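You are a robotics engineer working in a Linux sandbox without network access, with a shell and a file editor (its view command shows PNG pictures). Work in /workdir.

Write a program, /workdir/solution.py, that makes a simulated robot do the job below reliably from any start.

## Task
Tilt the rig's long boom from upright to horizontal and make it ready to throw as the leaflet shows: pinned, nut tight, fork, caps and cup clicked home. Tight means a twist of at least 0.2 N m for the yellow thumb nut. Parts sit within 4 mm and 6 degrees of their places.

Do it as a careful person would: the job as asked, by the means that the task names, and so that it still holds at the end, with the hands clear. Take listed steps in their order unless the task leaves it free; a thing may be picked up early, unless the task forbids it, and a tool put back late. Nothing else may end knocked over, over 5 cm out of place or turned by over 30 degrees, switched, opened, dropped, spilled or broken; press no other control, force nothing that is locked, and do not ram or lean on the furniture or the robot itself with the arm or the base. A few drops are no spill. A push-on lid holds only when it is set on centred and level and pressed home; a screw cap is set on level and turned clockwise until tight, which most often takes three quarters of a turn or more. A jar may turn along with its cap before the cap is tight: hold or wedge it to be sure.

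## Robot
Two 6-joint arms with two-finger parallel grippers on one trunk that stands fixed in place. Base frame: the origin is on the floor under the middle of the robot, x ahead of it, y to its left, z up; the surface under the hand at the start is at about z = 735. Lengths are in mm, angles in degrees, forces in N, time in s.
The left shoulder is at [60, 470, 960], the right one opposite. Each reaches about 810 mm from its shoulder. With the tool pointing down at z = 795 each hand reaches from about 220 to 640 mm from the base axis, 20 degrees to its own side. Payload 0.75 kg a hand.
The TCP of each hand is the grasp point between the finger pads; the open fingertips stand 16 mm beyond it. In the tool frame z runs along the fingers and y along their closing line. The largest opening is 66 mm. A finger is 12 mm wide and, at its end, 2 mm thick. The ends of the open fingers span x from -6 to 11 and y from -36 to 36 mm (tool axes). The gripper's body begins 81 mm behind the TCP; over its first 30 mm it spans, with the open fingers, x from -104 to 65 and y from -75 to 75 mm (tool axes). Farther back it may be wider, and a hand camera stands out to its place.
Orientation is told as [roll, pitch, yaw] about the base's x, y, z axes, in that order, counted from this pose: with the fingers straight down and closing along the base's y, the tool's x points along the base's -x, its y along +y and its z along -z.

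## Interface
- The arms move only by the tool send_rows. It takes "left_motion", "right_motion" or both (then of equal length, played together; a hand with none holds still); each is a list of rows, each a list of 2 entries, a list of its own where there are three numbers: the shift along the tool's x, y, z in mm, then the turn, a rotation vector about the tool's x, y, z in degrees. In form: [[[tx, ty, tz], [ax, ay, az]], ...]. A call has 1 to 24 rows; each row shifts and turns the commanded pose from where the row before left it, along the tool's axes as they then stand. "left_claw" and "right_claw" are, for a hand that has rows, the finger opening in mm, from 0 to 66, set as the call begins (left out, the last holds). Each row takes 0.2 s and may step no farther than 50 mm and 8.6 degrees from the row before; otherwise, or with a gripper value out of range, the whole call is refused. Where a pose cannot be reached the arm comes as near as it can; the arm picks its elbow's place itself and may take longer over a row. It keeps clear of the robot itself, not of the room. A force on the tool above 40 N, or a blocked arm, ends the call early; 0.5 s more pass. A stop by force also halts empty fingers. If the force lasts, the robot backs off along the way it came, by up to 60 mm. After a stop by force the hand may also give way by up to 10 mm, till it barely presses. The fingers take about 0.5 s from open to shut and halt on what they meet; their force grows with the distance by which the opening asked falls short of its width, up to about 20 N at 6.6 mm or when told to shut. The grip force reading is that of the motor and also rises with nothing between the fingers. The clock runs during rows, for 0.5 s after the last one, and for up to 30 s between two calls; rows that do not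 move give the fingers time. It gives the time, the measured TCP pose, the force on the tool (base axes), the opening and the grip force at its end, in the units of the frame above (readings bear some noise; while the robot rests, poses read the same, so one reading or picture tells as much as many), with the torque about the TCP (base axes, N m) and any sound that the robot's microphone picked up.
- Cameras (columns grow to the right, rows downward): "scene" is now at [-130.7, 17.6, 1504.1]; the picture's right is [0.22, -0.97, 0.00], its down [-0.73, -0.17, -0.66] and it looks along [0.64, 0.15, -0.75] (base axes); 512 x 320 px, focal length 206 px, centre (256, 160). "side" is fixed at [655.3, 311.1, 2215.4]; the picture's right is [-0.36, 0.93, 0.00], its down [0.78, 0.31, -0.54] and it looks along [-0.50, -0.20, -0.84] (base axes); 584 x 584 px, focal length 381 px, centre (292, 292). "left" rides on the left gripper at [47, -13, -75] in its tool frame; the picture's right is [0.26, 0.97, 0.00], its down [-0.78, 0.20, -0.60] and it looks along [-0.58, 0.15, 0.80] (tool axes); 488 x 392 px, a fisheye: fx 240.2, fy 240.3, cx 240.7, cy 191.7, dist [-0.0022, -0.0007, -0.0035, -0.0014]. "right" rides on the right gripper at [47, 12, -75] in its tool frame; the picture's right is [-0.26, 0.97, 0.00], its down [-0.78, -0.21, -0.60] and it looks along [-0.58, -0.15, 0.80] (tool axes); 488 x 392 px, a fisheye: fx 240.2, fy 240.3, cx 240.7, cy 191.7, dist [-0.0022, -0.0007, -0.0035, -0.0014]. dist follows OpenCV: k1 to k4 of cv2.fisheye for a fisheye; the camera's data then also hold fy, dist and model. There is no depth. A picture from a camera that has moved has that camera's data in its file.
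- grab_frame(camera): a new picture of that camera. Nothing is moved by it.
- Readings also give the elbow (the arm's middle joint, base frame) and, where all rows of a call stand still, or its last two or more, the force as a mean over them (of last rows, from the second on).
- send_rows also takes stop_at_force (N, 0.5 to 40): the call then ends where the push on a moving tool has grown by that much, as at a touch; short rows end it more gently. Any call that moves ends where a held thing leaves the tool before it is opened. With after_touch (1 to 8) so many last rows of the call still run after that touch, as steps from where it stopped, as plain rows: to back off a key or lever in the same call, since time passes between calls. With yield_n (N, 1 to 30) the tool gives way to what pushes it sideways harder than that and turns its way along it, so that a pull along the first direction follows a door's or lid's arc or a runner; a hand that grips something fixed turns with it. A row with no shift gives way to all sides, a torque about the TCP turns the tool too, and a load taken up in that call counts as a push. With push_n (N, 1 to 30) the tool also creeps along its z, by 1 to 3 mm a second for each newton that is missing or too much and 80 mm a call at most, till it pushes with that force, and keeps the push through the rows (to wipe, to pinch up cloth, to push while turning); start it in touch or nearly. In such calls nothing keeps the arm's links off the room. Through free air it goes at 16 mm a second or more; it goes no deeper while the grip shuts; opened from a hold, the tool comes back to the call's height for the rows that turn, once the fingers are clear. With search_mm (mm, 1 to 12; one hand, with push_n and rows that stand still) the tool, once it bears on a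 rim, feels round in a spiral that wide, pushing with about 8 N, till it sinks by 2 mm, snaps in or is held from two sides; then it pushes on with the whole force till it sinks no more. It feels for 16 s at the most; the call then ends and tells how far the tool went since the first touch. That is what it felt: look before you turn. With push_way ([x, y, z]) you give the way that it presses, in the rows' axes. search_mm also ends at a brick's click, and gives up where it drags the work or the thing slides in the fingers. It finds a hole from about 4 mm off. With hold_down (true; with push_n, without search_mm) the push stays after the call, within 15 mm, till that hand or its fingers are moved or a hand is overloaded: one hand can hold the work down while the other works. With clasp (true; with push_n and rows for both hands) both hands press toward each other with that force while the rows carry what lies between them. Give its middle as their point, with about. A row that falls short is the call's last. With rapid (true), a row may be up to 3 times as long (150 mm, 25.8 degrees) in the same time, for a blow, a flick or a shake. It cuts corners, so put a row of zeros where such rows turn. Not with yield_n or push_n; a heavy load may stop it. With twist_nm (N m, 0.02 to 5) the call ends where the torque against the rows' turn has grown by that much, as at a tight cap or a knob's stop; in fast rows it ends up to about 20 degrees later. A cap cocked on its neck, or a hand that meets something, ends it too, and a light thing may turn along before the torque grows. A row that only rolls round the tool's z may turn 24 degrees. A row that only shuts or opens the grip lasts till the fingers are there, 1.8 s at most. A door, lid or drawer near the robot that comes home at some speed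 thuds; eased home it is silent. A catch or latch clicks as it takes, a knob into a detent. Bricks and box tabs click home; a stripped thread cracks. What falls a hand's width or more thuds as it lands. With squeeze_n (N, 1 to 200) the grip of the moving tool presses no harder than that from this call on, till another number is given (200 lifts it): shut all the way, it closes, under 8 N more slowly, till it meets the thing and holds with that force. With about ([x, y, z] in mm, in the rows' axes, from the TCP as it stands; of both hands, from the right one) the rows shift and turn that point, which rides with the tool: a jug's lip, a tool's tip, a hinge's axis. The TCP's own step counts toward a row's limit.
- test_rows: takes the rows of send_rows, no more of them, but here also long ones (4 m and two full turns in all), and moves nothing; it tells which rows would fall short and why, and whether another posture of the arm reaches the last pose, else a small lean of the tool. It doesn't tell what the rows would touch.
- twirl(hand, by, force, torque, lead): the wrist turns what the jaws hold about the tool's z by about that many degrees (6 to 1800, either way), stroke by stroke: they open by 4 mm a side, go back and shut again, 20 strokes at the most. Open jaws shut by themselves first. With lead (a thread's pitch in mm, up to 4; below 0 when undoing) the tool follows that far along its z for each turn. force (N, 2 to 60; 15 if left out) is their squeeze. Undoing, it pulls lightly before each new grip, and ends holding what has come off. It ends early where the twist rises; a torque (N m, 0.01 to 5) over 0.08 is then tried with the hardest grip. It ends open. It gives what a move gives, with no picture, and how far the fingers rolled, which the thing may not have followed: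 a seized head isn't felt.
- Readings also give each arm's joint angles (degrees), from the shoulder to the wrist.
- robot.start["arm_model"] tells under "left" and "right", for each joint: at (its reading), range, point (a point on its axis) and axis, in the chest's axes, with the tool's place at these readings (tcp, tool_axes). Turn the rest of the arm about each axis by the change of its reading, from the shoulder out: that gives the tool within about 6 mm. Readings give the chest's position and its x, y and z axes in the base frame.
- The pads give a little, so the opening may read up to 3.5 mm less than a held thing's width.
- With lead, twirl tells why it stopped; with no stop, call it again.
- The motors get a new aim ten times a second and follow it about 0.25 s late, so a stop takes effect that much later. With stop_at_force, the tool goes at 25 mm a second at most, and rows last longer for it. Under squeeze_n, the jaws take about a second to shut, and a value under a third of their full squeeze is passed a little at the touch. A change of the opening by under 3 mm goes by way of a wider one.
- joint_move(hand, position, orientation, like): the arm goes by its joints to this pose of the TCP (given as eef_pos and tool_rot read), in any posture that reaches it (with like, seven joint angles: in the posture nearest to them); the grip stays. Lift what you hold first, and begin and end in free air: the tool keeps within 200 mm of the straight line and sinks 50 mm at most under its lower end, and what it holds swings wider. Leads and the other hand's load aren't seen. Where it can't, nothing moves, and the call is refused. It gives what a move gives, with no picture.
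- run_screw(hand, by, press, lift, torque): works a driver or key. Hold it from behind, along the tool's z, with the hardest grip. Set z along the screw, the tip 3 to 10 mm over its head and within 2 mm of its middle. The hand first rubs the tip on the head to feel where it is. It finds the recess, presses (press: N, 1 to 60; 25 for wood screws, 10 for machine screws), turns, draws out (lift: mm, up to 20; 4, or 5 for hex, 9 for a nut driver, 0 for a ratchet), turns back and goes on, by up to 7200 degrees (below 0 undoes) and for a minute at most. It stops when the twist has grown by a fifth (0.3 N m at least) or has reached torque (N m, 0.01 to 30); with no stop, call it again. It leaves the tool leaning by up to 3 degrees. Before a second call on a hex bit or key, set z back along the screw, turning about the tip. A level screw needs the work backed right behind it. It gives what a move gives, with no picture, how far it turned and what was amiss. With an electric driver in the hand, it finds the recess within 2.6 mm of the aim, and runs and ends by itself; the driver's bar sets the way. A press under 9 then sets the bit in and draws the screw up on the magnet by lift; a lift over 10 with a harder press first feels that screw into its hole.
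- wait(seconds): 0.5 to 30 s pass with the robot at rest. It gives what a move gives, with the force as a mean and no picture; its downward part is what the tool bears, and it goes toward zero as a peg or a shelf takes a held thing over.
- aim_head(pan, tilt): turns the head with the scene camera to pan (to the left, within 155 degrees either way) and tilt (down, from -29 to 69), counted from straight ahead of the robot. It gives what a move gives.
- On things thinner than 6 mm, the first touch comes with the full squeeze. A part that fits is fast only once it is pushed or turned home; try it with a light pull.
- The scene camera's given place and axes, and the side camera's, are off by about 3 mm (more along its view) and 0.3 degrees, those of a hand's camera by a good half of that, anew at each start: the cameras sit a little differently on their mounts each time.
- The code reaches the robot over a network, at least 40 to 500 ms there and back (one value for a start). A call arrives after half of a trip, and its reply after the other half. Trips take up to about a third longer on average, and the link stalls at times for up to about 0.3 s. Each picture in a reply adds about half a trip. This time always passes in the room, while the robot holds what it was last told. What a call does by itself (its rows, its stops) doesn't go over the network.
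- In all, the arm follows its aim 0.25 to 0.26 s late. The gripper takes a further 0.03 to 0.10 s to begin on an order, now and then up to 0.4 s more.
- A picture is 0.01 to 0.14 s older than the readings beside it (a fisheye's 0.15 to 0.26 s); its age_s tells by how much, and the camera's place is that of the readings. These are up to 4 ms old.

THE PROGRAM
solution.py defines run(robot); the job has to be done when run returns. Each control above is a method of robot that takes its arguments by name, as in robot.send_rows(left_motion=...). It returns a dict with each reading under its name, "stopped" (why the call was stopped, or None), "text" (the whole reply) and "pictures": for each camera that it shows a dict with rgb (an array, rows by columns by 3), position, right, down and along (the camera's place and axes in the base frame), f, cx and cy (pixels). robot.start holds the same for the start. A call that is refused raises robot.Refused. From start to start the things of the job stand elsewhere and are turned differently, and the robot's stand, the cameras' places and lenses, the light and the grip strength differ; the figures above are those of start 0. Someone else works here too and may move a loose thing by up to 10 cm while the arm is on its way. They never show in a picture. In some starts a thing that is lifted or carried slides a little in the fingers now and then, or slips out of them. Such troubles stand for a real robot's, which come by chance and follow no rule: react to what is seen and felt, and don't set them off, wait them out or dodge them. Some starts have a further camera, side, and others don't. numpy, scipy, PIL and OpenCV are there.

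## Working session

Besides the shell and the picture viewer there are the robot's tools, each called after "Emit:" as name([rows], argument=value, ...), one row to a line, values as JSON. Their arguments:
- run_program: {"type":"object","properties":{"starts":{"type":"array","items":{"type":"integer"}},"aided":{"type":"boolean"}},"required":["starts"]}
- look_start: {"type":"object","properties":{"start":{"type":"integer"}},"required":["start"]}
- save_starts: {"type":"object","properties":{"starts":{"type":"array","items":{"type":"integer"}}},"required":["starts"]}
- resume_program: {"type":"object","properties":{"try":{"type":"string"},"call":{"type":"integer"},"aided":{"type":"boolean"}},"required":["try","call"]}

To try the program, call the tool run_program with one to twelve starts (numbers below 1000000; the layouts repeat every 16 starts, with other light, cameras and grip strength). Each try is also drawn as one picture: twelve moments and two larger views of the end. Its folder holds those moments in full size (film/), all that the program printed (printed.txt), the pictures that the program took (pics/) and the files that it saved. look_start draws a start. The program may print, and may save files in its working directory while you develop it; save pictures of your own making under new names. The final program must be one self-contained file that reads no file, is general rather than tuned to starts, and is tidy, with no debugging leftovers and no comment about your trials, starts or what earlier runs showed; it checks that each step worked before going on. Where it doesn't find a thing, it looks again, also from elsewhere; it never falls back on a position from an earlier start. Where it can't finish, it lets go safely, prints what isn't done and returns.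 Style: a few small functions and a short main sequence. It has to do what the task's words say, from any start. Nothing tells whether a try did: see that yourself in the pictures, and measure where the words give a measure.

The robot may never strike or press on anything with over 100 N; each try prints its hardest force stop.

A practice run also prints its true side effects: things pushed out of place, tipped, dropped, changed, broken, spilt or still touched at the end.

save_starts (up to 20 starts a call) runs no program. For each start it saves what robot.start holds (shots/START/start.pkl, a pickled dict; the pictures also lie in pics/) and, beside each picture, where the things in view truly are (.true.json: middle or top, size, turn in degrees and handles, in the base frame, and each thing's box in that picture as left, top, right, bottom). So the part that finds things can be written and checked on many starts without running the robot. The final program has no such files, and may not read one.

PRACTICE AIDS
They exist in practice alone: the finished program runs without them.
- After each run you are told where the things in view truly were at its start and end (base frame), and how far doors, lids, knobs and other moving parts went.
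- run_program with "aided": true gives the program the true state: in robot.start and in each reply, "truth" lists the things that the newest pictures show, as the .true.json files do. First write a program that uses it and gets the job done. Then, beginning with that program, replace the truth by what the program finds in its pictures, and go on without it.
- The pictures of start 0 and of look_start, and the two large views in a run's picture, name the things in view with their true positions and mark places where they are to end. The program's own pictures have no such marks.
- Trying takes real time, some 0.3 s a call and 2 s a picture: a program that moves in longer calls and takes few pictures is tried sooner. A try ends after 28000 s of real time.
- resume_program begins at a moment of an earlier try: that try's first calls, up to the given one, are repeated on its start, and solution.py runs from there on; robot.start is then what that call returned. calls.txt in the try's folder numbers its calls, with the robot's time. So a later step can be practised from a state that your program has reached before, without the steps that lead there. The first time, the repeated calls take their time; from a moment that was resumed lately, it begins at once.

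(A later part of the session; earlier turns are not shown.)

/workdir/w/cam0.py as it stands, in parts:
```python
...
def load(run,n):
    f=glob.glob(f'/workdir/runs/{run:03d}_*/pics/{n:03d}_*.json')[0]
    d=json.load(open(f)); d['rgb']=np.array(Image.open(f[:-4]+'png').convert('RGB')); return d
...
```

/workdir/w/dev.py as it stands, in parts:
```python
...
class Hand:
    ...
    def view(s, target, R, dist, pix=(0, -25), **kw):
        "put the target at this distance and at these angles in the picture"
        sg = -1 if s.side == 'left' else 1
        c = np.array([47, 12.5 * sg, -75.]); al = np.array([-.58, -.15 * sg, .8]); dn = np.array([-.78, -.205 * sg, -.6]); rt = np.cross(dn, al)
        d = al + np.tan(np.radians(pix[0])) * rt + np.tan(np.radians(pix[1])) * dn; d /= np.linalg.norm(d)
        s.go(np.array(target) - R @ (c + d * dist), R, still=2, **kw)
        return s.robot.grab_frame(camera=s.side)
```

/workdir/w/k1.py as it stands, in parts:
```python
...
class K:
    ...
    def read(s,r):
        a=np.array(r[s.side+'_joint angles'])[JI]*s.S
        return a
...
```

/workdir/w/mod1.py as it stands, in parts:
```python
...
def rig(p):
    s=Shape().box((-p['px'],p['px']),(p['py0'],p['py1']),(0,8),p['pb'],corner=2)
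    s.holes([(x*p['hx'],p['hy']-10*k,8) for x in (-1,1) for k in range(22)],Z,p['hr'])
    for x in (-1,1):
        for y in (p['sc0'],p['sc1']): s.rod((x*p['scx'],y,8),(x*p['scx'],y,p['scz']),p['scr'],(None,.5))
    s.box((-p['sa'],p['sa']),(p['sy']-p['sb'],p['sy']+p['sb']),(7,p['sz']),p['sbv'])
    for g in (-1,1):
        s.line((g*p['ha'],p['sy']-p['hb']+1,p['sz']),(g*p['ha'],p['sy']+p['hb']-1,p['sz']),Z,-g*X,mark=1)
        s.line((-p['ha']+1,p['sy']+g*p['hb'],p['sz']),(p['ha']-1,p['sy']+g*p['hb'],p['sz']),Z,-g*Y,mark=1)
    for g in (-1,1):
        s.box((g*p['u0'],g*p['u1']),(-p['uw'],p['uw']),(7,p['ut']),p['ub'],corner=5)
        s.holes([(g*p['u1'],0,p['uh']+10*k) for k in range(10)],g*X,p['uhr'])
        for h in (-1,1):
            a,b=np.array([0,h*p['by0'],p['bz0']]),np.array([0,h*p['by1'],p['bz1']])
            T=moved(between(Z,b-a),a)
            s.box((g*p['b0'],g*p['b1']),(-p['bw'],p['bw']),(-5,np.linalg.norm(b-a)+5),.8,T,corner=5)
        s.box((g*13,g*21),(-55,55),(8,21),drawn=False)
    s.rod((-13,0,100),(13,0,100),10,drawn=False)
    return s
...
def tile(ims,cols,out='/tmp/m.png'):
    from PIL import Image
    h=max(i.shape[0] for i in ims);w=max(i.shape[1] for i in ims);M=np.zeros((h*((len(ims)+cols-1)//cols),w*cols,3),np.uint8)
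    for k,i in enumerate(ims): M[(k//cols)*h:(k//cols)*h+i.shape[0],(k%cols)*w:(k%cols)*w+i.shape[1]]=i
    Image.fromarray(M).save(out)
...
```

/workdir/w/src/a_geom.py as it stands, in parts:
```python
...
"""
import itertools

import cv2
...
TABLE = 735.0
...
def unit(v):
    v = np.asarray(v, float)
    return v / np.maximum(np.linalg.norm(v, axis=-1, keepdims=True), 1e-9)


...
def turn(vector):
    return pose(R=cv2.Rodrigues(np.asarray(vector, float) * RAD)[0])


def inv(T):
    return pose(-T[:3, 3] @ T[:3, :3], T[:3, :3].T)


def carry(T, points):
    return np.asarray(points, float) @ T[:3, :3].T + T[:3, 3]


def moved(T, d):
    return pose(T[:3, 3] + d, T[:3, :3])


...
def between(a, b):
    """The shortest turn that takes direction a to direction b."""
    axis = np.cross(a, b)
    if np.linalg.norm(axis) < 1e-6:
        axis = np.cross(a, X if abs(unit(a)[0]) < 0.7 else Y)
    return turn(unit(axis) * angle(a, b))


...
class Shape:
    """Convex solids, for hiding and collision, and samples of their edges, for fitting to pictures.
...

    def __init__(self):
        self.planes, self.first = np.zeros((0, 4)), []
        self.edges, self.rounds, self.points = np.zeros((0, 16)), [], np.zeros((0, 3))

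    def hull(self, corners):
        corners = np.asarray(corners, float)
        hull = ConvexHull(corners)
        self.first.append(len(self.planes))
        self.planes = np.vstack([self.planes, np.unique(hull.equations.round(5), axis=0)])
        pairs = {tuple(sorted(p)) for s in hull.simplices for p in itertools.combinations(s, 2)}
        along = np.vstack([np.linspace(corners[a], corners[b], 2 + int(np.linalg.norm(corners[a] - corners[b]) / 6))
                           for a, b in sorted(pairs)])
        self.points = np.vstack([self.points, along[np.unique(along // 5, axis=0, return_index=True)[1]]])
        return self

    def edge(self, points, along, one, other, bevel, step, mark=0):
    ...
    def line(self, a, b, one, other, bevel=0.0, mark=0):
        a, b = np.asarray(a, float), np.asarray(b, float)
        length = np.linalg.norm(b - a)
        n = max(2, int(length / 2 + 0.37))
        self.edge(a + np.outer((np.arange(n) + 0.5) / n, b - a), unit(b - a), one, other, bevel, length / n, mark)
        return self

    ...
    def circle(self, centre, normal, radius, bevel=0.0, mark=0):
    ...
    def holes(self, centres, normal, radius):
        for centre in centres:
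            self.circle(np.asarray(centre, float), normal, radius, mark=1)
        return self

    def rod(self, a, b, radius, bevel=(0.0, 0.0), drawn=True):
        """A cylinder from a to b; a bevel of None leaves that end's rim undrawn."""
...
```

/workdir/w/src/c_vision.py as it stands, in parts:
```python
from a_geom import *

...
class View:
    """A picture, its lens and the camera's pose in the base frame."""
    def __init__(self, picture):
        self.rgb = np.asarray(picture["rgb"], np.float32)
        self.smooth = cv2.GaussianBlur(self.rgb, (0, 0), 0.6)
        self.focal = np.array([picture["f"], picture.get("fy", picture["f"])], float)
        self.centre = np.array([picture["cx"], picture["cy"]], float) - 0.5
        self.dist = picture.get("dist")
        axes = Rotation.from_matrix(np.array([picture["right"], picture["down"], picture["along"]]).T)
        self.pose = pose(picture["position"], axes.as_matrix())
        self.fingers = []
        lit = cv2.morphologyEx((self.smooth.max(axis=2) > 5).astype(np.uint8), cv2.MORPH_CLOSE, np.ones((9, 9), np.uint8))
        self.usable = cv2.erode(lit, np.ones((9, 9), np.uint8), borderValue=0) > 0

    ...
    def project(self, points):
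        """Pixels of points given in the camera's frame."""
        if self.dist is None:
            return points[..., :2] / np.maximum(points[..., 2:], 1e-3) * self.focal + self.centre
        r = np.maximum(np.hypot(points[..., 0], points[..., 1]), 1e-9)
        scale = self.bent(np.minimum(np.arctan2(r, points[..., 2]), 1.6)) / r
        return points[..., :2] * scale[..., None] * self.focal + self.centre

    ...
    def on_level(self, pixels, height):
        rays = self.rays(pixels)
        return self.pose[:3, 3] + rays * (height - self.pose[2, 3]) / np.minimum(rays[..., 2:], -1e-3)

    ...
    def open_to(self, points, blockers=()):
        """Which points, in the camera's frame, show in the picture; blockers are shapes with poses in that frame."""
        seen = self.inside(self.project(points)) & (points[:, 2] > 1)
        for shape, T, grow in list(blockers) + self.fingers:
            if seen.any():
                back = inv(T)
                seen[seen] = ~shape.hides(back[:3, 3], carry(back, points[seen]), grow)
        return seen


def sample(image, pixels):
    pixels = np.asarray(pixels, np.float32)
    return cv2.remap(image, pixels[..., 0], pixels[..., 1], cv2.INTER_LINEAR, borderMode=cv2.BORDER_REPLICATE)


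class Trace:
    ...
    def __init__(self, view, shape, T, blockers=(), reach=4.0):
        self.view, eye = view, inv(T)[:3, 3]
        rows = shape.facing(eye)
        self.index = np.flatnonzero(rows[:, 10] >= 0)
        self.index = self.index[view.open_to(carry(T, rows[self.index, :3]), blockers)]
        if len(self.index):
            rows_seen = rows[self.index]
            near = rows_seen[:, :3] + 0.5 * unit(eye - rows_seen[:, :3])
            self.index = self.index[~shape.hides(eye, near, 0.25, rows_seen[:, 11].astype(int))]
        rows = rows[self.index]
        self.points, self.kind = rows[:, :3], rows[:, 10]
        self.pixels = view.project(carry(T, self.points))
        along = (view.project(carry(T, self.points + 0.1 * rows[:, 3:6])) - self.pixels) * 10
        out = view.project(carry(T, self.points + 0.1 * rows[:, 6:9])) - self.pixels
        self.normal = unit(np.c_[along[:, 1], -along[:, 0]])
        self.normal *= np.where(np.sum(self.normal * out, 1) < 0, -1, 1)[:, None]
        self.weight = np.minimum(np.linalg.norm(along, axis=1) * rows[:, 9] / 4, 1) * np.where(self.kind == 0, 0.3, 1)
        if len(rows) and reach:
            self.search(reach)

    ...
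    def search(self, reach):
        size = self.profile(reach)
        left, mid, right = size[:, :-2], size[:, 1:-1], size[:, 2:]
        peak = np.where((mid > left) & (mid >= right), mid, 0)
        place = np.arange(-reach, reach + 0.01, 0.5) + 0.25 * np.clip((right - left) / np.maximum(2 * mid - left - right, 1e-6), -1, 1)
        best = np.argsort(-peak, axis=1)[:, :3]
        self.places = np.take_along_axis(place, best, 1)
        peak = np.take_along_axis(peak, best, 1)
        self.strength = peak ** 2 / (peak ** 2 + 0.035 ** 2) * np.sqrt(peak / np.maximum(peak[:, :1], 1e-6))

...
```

View /tmp/m.png

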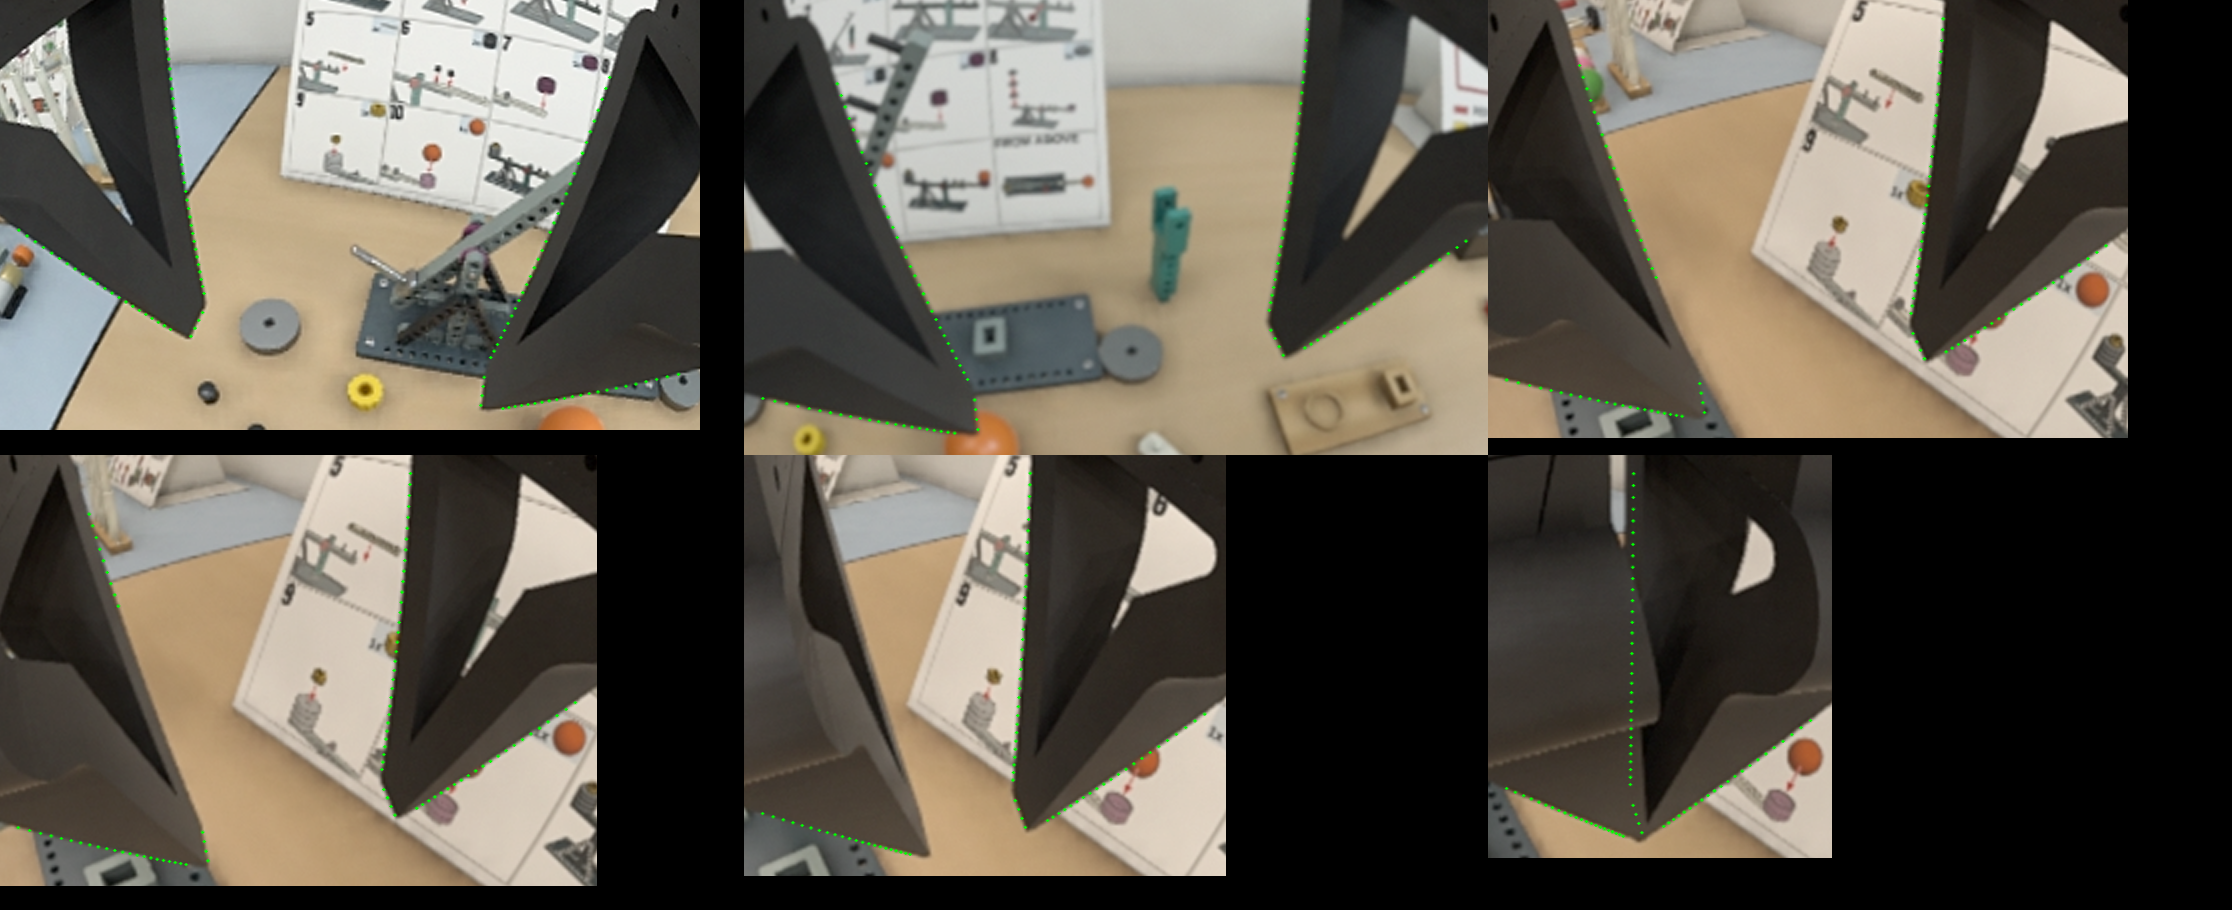

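```bash
cd /workdir/w/src; python - <<'EOF'
s=open('a_geom.py').read()
s=s.replace("import itertools\n","import functools\nimport itertools\n")
s=s.replace("""    def __init__(self):
        self.planes, self.first = np.zeros((0, 4)), []
""","""    def __init__(self, colour=None):
        self.colour, self.planes, self.first, self.clouds = colour, np.zeros((0, 4)), [], []
""")
s=s.replace("""        self.points = np.vstack([self.points, along[np.unique(along // 5, axis=0, return_index=True)[1]]])
        return self
""","""        spaced = along[np.unique(along // 6, axis=0, return_index=True)[1]]
        self.clouds.append(np.vstack([corners[hull.vertices], spaced]))
        self.points = np.vstack(self.clouds)
        self.middle = (self.points.min(axis=0) + self.points.max(axis=0)) / 2
        self.size = np.linalg.norm(self.points - self.middle, axis=1).max()
        return self
""")
open('a_geom.py','w').write(s)
EOF
cat > b_models.py <<'EOF'
from a_geom import *


# ---------------------------------------------------------------- the kit and the hands
# The rig's frame lies on the table under the pivot, and the boom's at the pivot; the long arm points along -y.
# A colour is (log red / green, log blue / green) in a picture balanced on the table's wood.

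WOOD = (0.18, -0.29)
SAME = np.eye(4)


def rig_shape():
    s = Shape((-0.15, 0.08)).box((-41.8, 41.8), (-184.9, 75), (0, 8), 0.5, corner=2)
    s.holes([(x, 50 - 10 * k, 8) for x in (-34, 34) for k in range(22)], Z, 2.35)
    for x, y in itertools.product((-30, 30), (65, -175)):
        s.holes([(x, y, 9)], Z, 3.65).edges[-11:, 14] = 0
    s.box((-16.3, 16.3), (-112.3, -87.7), (7, 22), 1)
    for g in (-1, 1):
        s.line((g * 8.3, -104.3, 22), (g * 8.3, -95.7, 22), Z, -g * X, mark=1)
        s.line((-7.3, -100 + g * 5.3, 22), (7.3, -100 + g * 5.3, 22), Z, -g * Y, mark=1)
    for g in (-1, 1):
        s.box((g * 13.9, g * 22.1), (-6.2, 6.2), (7, 114), 0.8, corner=5)
        s.box((g * 13, g * 22), (-55, 55), (8, 21), drawn=False)
        for h in (-1, 1):
            foot, top = np.array([0, h * 40, 13.1]), np.array([0, h * 6, 71.5])
            s.box((g * 22, g * 30.1), (-4.9, 4.9), (-5, 72.6), 0.8, moved(between(Z, top - foot), foot), corner=5)
    return s.rod((-13, 0, 100), (13, 0, 100), 10, drawn=False)


def boom_shape():
    s = Shape().box((-8, 8), (-192.8, 82), (-5.9, 5.9), 0.8, corner=3)
    for g in (-1, 1):
        s.holes([(g * 8, 10 * k - 0.4, 0) for k in range(-18, 8)], g * X, 2.4)
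    for y in (-148, -184):
        s.rod((0, y, 5.9), (0, y, 24.3), 2.75, (None, 0.5))
    return s.rod((0, 65, 5.9), (0, 65, 9), 12).rod((0, 65, 9), (0, 65, 57.2), 3.75, (None, 0.3))


def holder_shape():
    s = Shape().box((-30, 30), (-75, 75), (0, 8), 0.5).box((-15, 15), (-53, -29), (8, 22), 0.8)
    return s.rod((0, 32, 8), (0, 32, 12), 17, (None, 0.3)).holes([(0, 32, 12)], Z, 14)


def fork_shape():
    s = Shape((-0.5, -0.15)).box((-7.7, 7.7), (-4.8, 4.8), (0, 11.5), 0.5).box((-9, 9), (-9.05, 9.05), (10.6, 83.9), 0.8)
    for g in (-1, 1):
        s.holes([(g * 9, 0, 19.7 + 10 * k) for k in range(5)], g * X, 2.35)
    for g in (-1, 1):
        s.box((g * 9.1, g * 16.4), (-9.05, 9.05), (69.8, 111), 1.2)
        s.holes([(g * 16.4, 0, 100.4)], g * X, 3.1).holes([(g * 9.1, 0, 100.4)], -g * X, 3.1)
    return s


def pin_shape():
    s = Shape((0.8, -0.18)).box((-10, 10), (-9, 9), (-9, 9), 3)
    return s.rod((10, 0, 0), (47.3, 0, 0), 2.85, (None, None)).ball((47.3, 0, 0), 2.85)


def extension_shape():
    s = Shape((0.04, -0.11)).box((-8.8, 8.8), (-148, 9.3), (0, 10.1), 0.6, corner=4)
    s.holes([(0, 0, 10.1), (0, -36, 10.1)], Z, 3.25).holes([(0, -51.2 - 10 * k, 10.1) for k in range(8)], Z, 2.55)
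    return s.rod((0, -138.5, 10.1), (0, -138.5, 18), 2.9, (None, 0.5))


def round_shape(colour, radius, height, bevel, bore=None):
    s = Shape(colour).rod((0, 0, 0), (0, 0, height), radius, bevel)
    return s.holes([(0, 0, height)], Z, bore) if bore else s


def finger_edges(opening):
    """The fingers' sharp edges in the tool's frame."""
    s = Shape().hull(np.vstack([np.eye(3), -np.ones(3)]) - 300 * Z)
    far, near, tip = np.array([-1.2, -0.1, 16.4]), np.array([8.2, 3.2, 16.4]), np.array([10, 0, 16.4])
    lines = [(far, (-27.4, 7.2, -56), 0.03, 0.85, (-0.1, -1, 0.1), (-1, 0, 0.35)),
             (near, (18.8, 25.6, -36), 0.03, 0.8, (1, 0, 0.16), (0, 1, 0.4)), (far, tip, 0.1, 0.9, -Y, Z)]
    for g, (a, b, begin, end, one, other) in itertools.product((-1, 1), lines):
        mirror = np.array([1, g, 1])
        s.line(*((a + (b - a) * t + Y * opening / 2) * mirror for t in (begin, end)), unit(one) * mirror, unit(other) * mirror)
    return s


def add_fingers(s, opening):
    blade = [(x, y, 16) for x in (-1, 10) for y in (0, 2.5)] + [(19, 5, -36), (19, 25.6, -36)]
    blade += [(x, y, -56) for x in (-27.4, 19) for y in (7.2, 25.6)]
    root = [(x, y, z) for x, z in ((18, -36), (25, -43), (28, -50), (27, -58), (22, -81), (-26, -81), (-27, -56)) for y in (6.5, 25.6)]
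    for g, corners in itertools.product((-1, 1), (blade, root)):
        s.hull((corners + Y * opening / 2) * [1, g, 1])
    return s


@functools.lru_cache(None)
def finger_shape(opening):
    """What the hand hides from its own camera."""
    return add_fingers(Shape(), opening).box((-60, -30), (-300, 300), (-111, -54), drawn=False)


@functools.lru_cache(None)
def hand_shape(sign, opening):
    s = add_fingers(Shape(), opening)
    for box in (((-24, 26), (-75, 75), (-111, -78)), ((-105, -20), (-25, 25), (-136, -98)),
                ((20, 66), (0, 26 * sign), (-100, -70)), ((-32, 32), (-32, 32), (-225, -111))):
        s.box(*box, drawn=False)
    return s


class Thing:
    """Something on the table. A part also has ways to rest, turns that leave it alike, and places to grip it.

    A grip is a point, the closing line and the width there.
    """

    def __init__(self, name, shape, at=None, rests=(SAME,), twins=(SAME,), grips=(), mass=0.02):
        self.name, self.shape, self.pose, self.mass = name, shape, at, mass
        self.twins, self.grips, self.round = np.array(twins), grips, len(twins) > 4
        self.rests = [moved(T, -Z * carry(T, shape.points)[:, 2].min()) for T in rests]
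        self.fixed, self.merit = not grips, 0.0

    def middle(self):
        return carry(self.pose, self.shape.middle)


def kit():
    """The loose parts, in the leaflet's order."""
    spun = [turn(Z * a) for a in range(0, 360, 15)]
    side, over = turn(X * 90), turn(X * 180)
    fork = Thing("fork", fork_shape(), None, (SAME, side, turn(Y * 82.8)), (SAME, turn(Z * 180)),
                 [((0, 0, 77), Y, 18), ((0, 0, 58), Y, 18), ((0, 0, 55), X, 18), ((0, 0, 80), X, 33), ((0, 0, 101), X, 33)], 0.04)
    pin = Thing("pin", pin_shape(), None, (SAME, turn(Y * -90)), [turn(X * a) for a in range(0, 360, 90)], [((-2, 0, 0), Y, 18)])
    extension = Thing("extension", extension_shape(), None, (SAME, turn(Y * 90), turn(Y * -90), turn(X * -3.1) @ turn(Y * 180)),
                      grips=[((0, -18, 6), X, 17.6), ((0, -60, 6), X, 17.6)])
    cap = round_shape((0.06, -0.1), 7.4, 14, (0.3, 1.7))
    caps = [Thing("cap", cap, None, (SAME, side), spun, [((0, 0, 8), Y, 15)]) for _ in range(2)]
    cup = round_shape((0.55, 0.27), 23, 24, (0.5, 0.5), 20).holes([(0, 0, 9.8)], Z, 3.35)
    cup = Thing("cup", cup, None, (SAME, over, side), spun, [((0, 0, 13), Y, 46)])
    disc = round_shape((0.02, -0.04), 25, 11.9, (0.7, 0.7), 4.75)
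    discs = [Thing("disc", disc, None, (SAME,), spun, [((0, 0, 6), Y, 50)], 0.15) for _ in range(3)]
    nut = Thing("nut", round_shape((0.18, -1.05), 12.8, 15, (0.8, 0.8), 4.4), None, (SAME, side), spun, [((0, 0, 8), Y, 25)])
    ball = Thing("ball", Shape((0.62, -0.77)).ball((0, 0, 0), 26), None, (SAME,), spun, [((0, 0, 0), Y, 52)])
    return [fork, pin, extension, *caps, cup, *discs, nut, ball]
EOF
python - <<'EOF'
s=open('b_models.py').read()
s=s.replace("""        s.holes([(x, y, 9)], Z, 3.65).edges[-11:, 14] = 0
""","""        s.circle(np.array([x, y, 9.5]), Z, 3.65, 0.5)
""").replace("Shape((-0.15, 0.08)).box","Shape().box")
open('b_models.py','w').write(s)
s=open('c_vision.py').read()
s=s.replace("from a_geom import *","from b_models import *")
s=s.replace("        self.fingers = []\n","        self.fingers, self.tints = [], {}\n")
s=s.replace('''def sample(image, pixels):''','''    @functools.cached_property
    def hues(self):
        """Each pixel's colour and lightness, balanced on the table's wood."""
        grid = np.mgrid[4:self.rgb.shape[1]:6, 4:self.rgb.shape[0]:6].reshape(2, -1).T
        ground, (red, green, blue) = self.on_level(grid, TABLE), self.smooth[grid[:, 1], grid[:, 0]].T
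        wood = (ground[:, 0] > 220) & (ground[:, 0] < 750) & (np.abs(ground[:, 1] + 100) < 600) & (green > 45)
        wood &= (red > 1.2 * blue) & (red < 2.6 * blue) & (red > green) & (red < 1.5 * green)
        white = np.median(np.c_[red, green, blue][wood], axis=0) if wood.sum() > 20 else np.array([190, 155, 112])
        level = np.log(self.smooth * (np.array([200, 165, 120]) / white).astype(np.float32) + 12)
        return level[..., ::2] - level[..., 1:2], level.mean(axis=2) - 5.136

    def tint(self, colour):
        """How much each pixel has this colour rather than the table's, from 0 to 1."""
        if colour not in self.tints:
            hue, light = self.hues
            way = np.subtract(colour, WOOD, dtype=np.float32)
            span = np.linalg.norm(way)
            off = hue - np.float32(WOOD)
            along, across = off @ way / span ** 2, off @ (way[::-1] * np.float32([1, -1])) / span
            if colour == BLACK:
                tint = np.clip((-0.5 - light) / 0.5, 0, 1) * np.exp(-(across / 0.18) ** 4)
            elif span < 0.4:
                tint = np.clip(along, 0, 1) * np.clip((2.2 - along) * 2, 0, 1) * np.exp(-(across / 0.09) ** 4)
                tint *= np.clip((light + 1.15) / 0.3, 0, 1)
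            else:
                tint = np.clip(1.4 * along - 0.1, 0, 1) * np.exp(-(across / (0.08 + 0.25 * span * np.maximum(along, 0))) ** 4)
            self.tints[colour] = tint.astype(np.float32)
        return self.tints[colour]

    def outline(self, shape, T, grow=0):
        """The pixels that a shape at pose T in the base frame covers."""
        mask = np.zeros(self.usable.shape, np.uint8)
        for cloud in shape.clouds:
            points = carry(inv(self.pose) @ T, cloud)
            pixels = self.project(points[points[:, 2] > 0.1 * np.abs(points[:, :2]).max(axis=1)])
            if len(pixels) > 2:
                cv2.fillConvexPoly(mask, cv2.convexHull(np.round(pixels * 8).astype(np.int32)), 1, shift=3)
        return cv2.dilate(mask, np.ones((2 * grow + 1,) * 2, np.uint8)) > 0


def sample(image, pixels):''').replace("        return seen\n\n\n    @functools","        return seen\n\n    @functools")
s=s.replace("        self.view, eye = view, inv(T)[:3, 3]\n","        self.view, self.colour, eye = view, shape.colour, inv(T)[:3, 3]\n")
s=s.replace("""        place = np.arange(-reach, reach + 0.01, 0.5) + 0.25 *""","""        place = np.arange(-reach, reach + 0.01, 0.5) + 0.25 *""")
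s=s.replace("""        best = np.argsort(-peak, axis=1)[:, :3]
""","""        if self.colour is not None:
            within = sample(self.view.tint(self.colour), self.pixels[:, None] + self.normal[:, None] * (place[..., None] - 2))
            peak = peak * np.where((self.kind == 1)[:, None], np.clip(2 * within, 0.1, 1), 1)
        best = np.argsort(-peak, axis=1)[:, :3]
""")
open('c_vision.py','w').write(s)
s=open('b_models.py').read()
s=s.replace("WOOD = (0.18, -0.29)\n","WOOD, BLACK, PLATE = (0.18, -0.29), (0.06, -0.1), (-0.15, 0.08)\n").replace("round_shape((0.06, -0.1), 7.4","round_shape(BLACK, 7.4")
open('b_models.py','w').write(s)
EOF
cd /workdir/w; cat > /tmp/s1.py <<'EOF'
import sys; sys.path.insert(0,'/workdir/w')
from mod1 import *
ims=[]
for s in (0,3,5,10,11,14):
    st=pickle.load(open(f'/workdir/shots/{s}/start.pkl','rb'));v=View(st['pictures']['scene'])
    g=np.mgrid[900:-100:-3,700:-900:-3];P=np.dstack([g[0],g[1],g[0]*0+735.])
    im=sample(v.rgb,v.pixels(P)).astype(np.uint8)
    for x in range(0,900,100): im[(900-x)//3,::4]=(255,0,0)
    for y in range(-800,700,100): im[::4,(700-y)//3]=(255,0,0)
    ims.append(im)
tile(ims,3)
st=pickle.load(open(f'/workdir/shots/0/start.pkl','rb'));v=View(st['pictures']['scene'])
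EOF
python /tmp/s1.py
```

```text
(no output)
```

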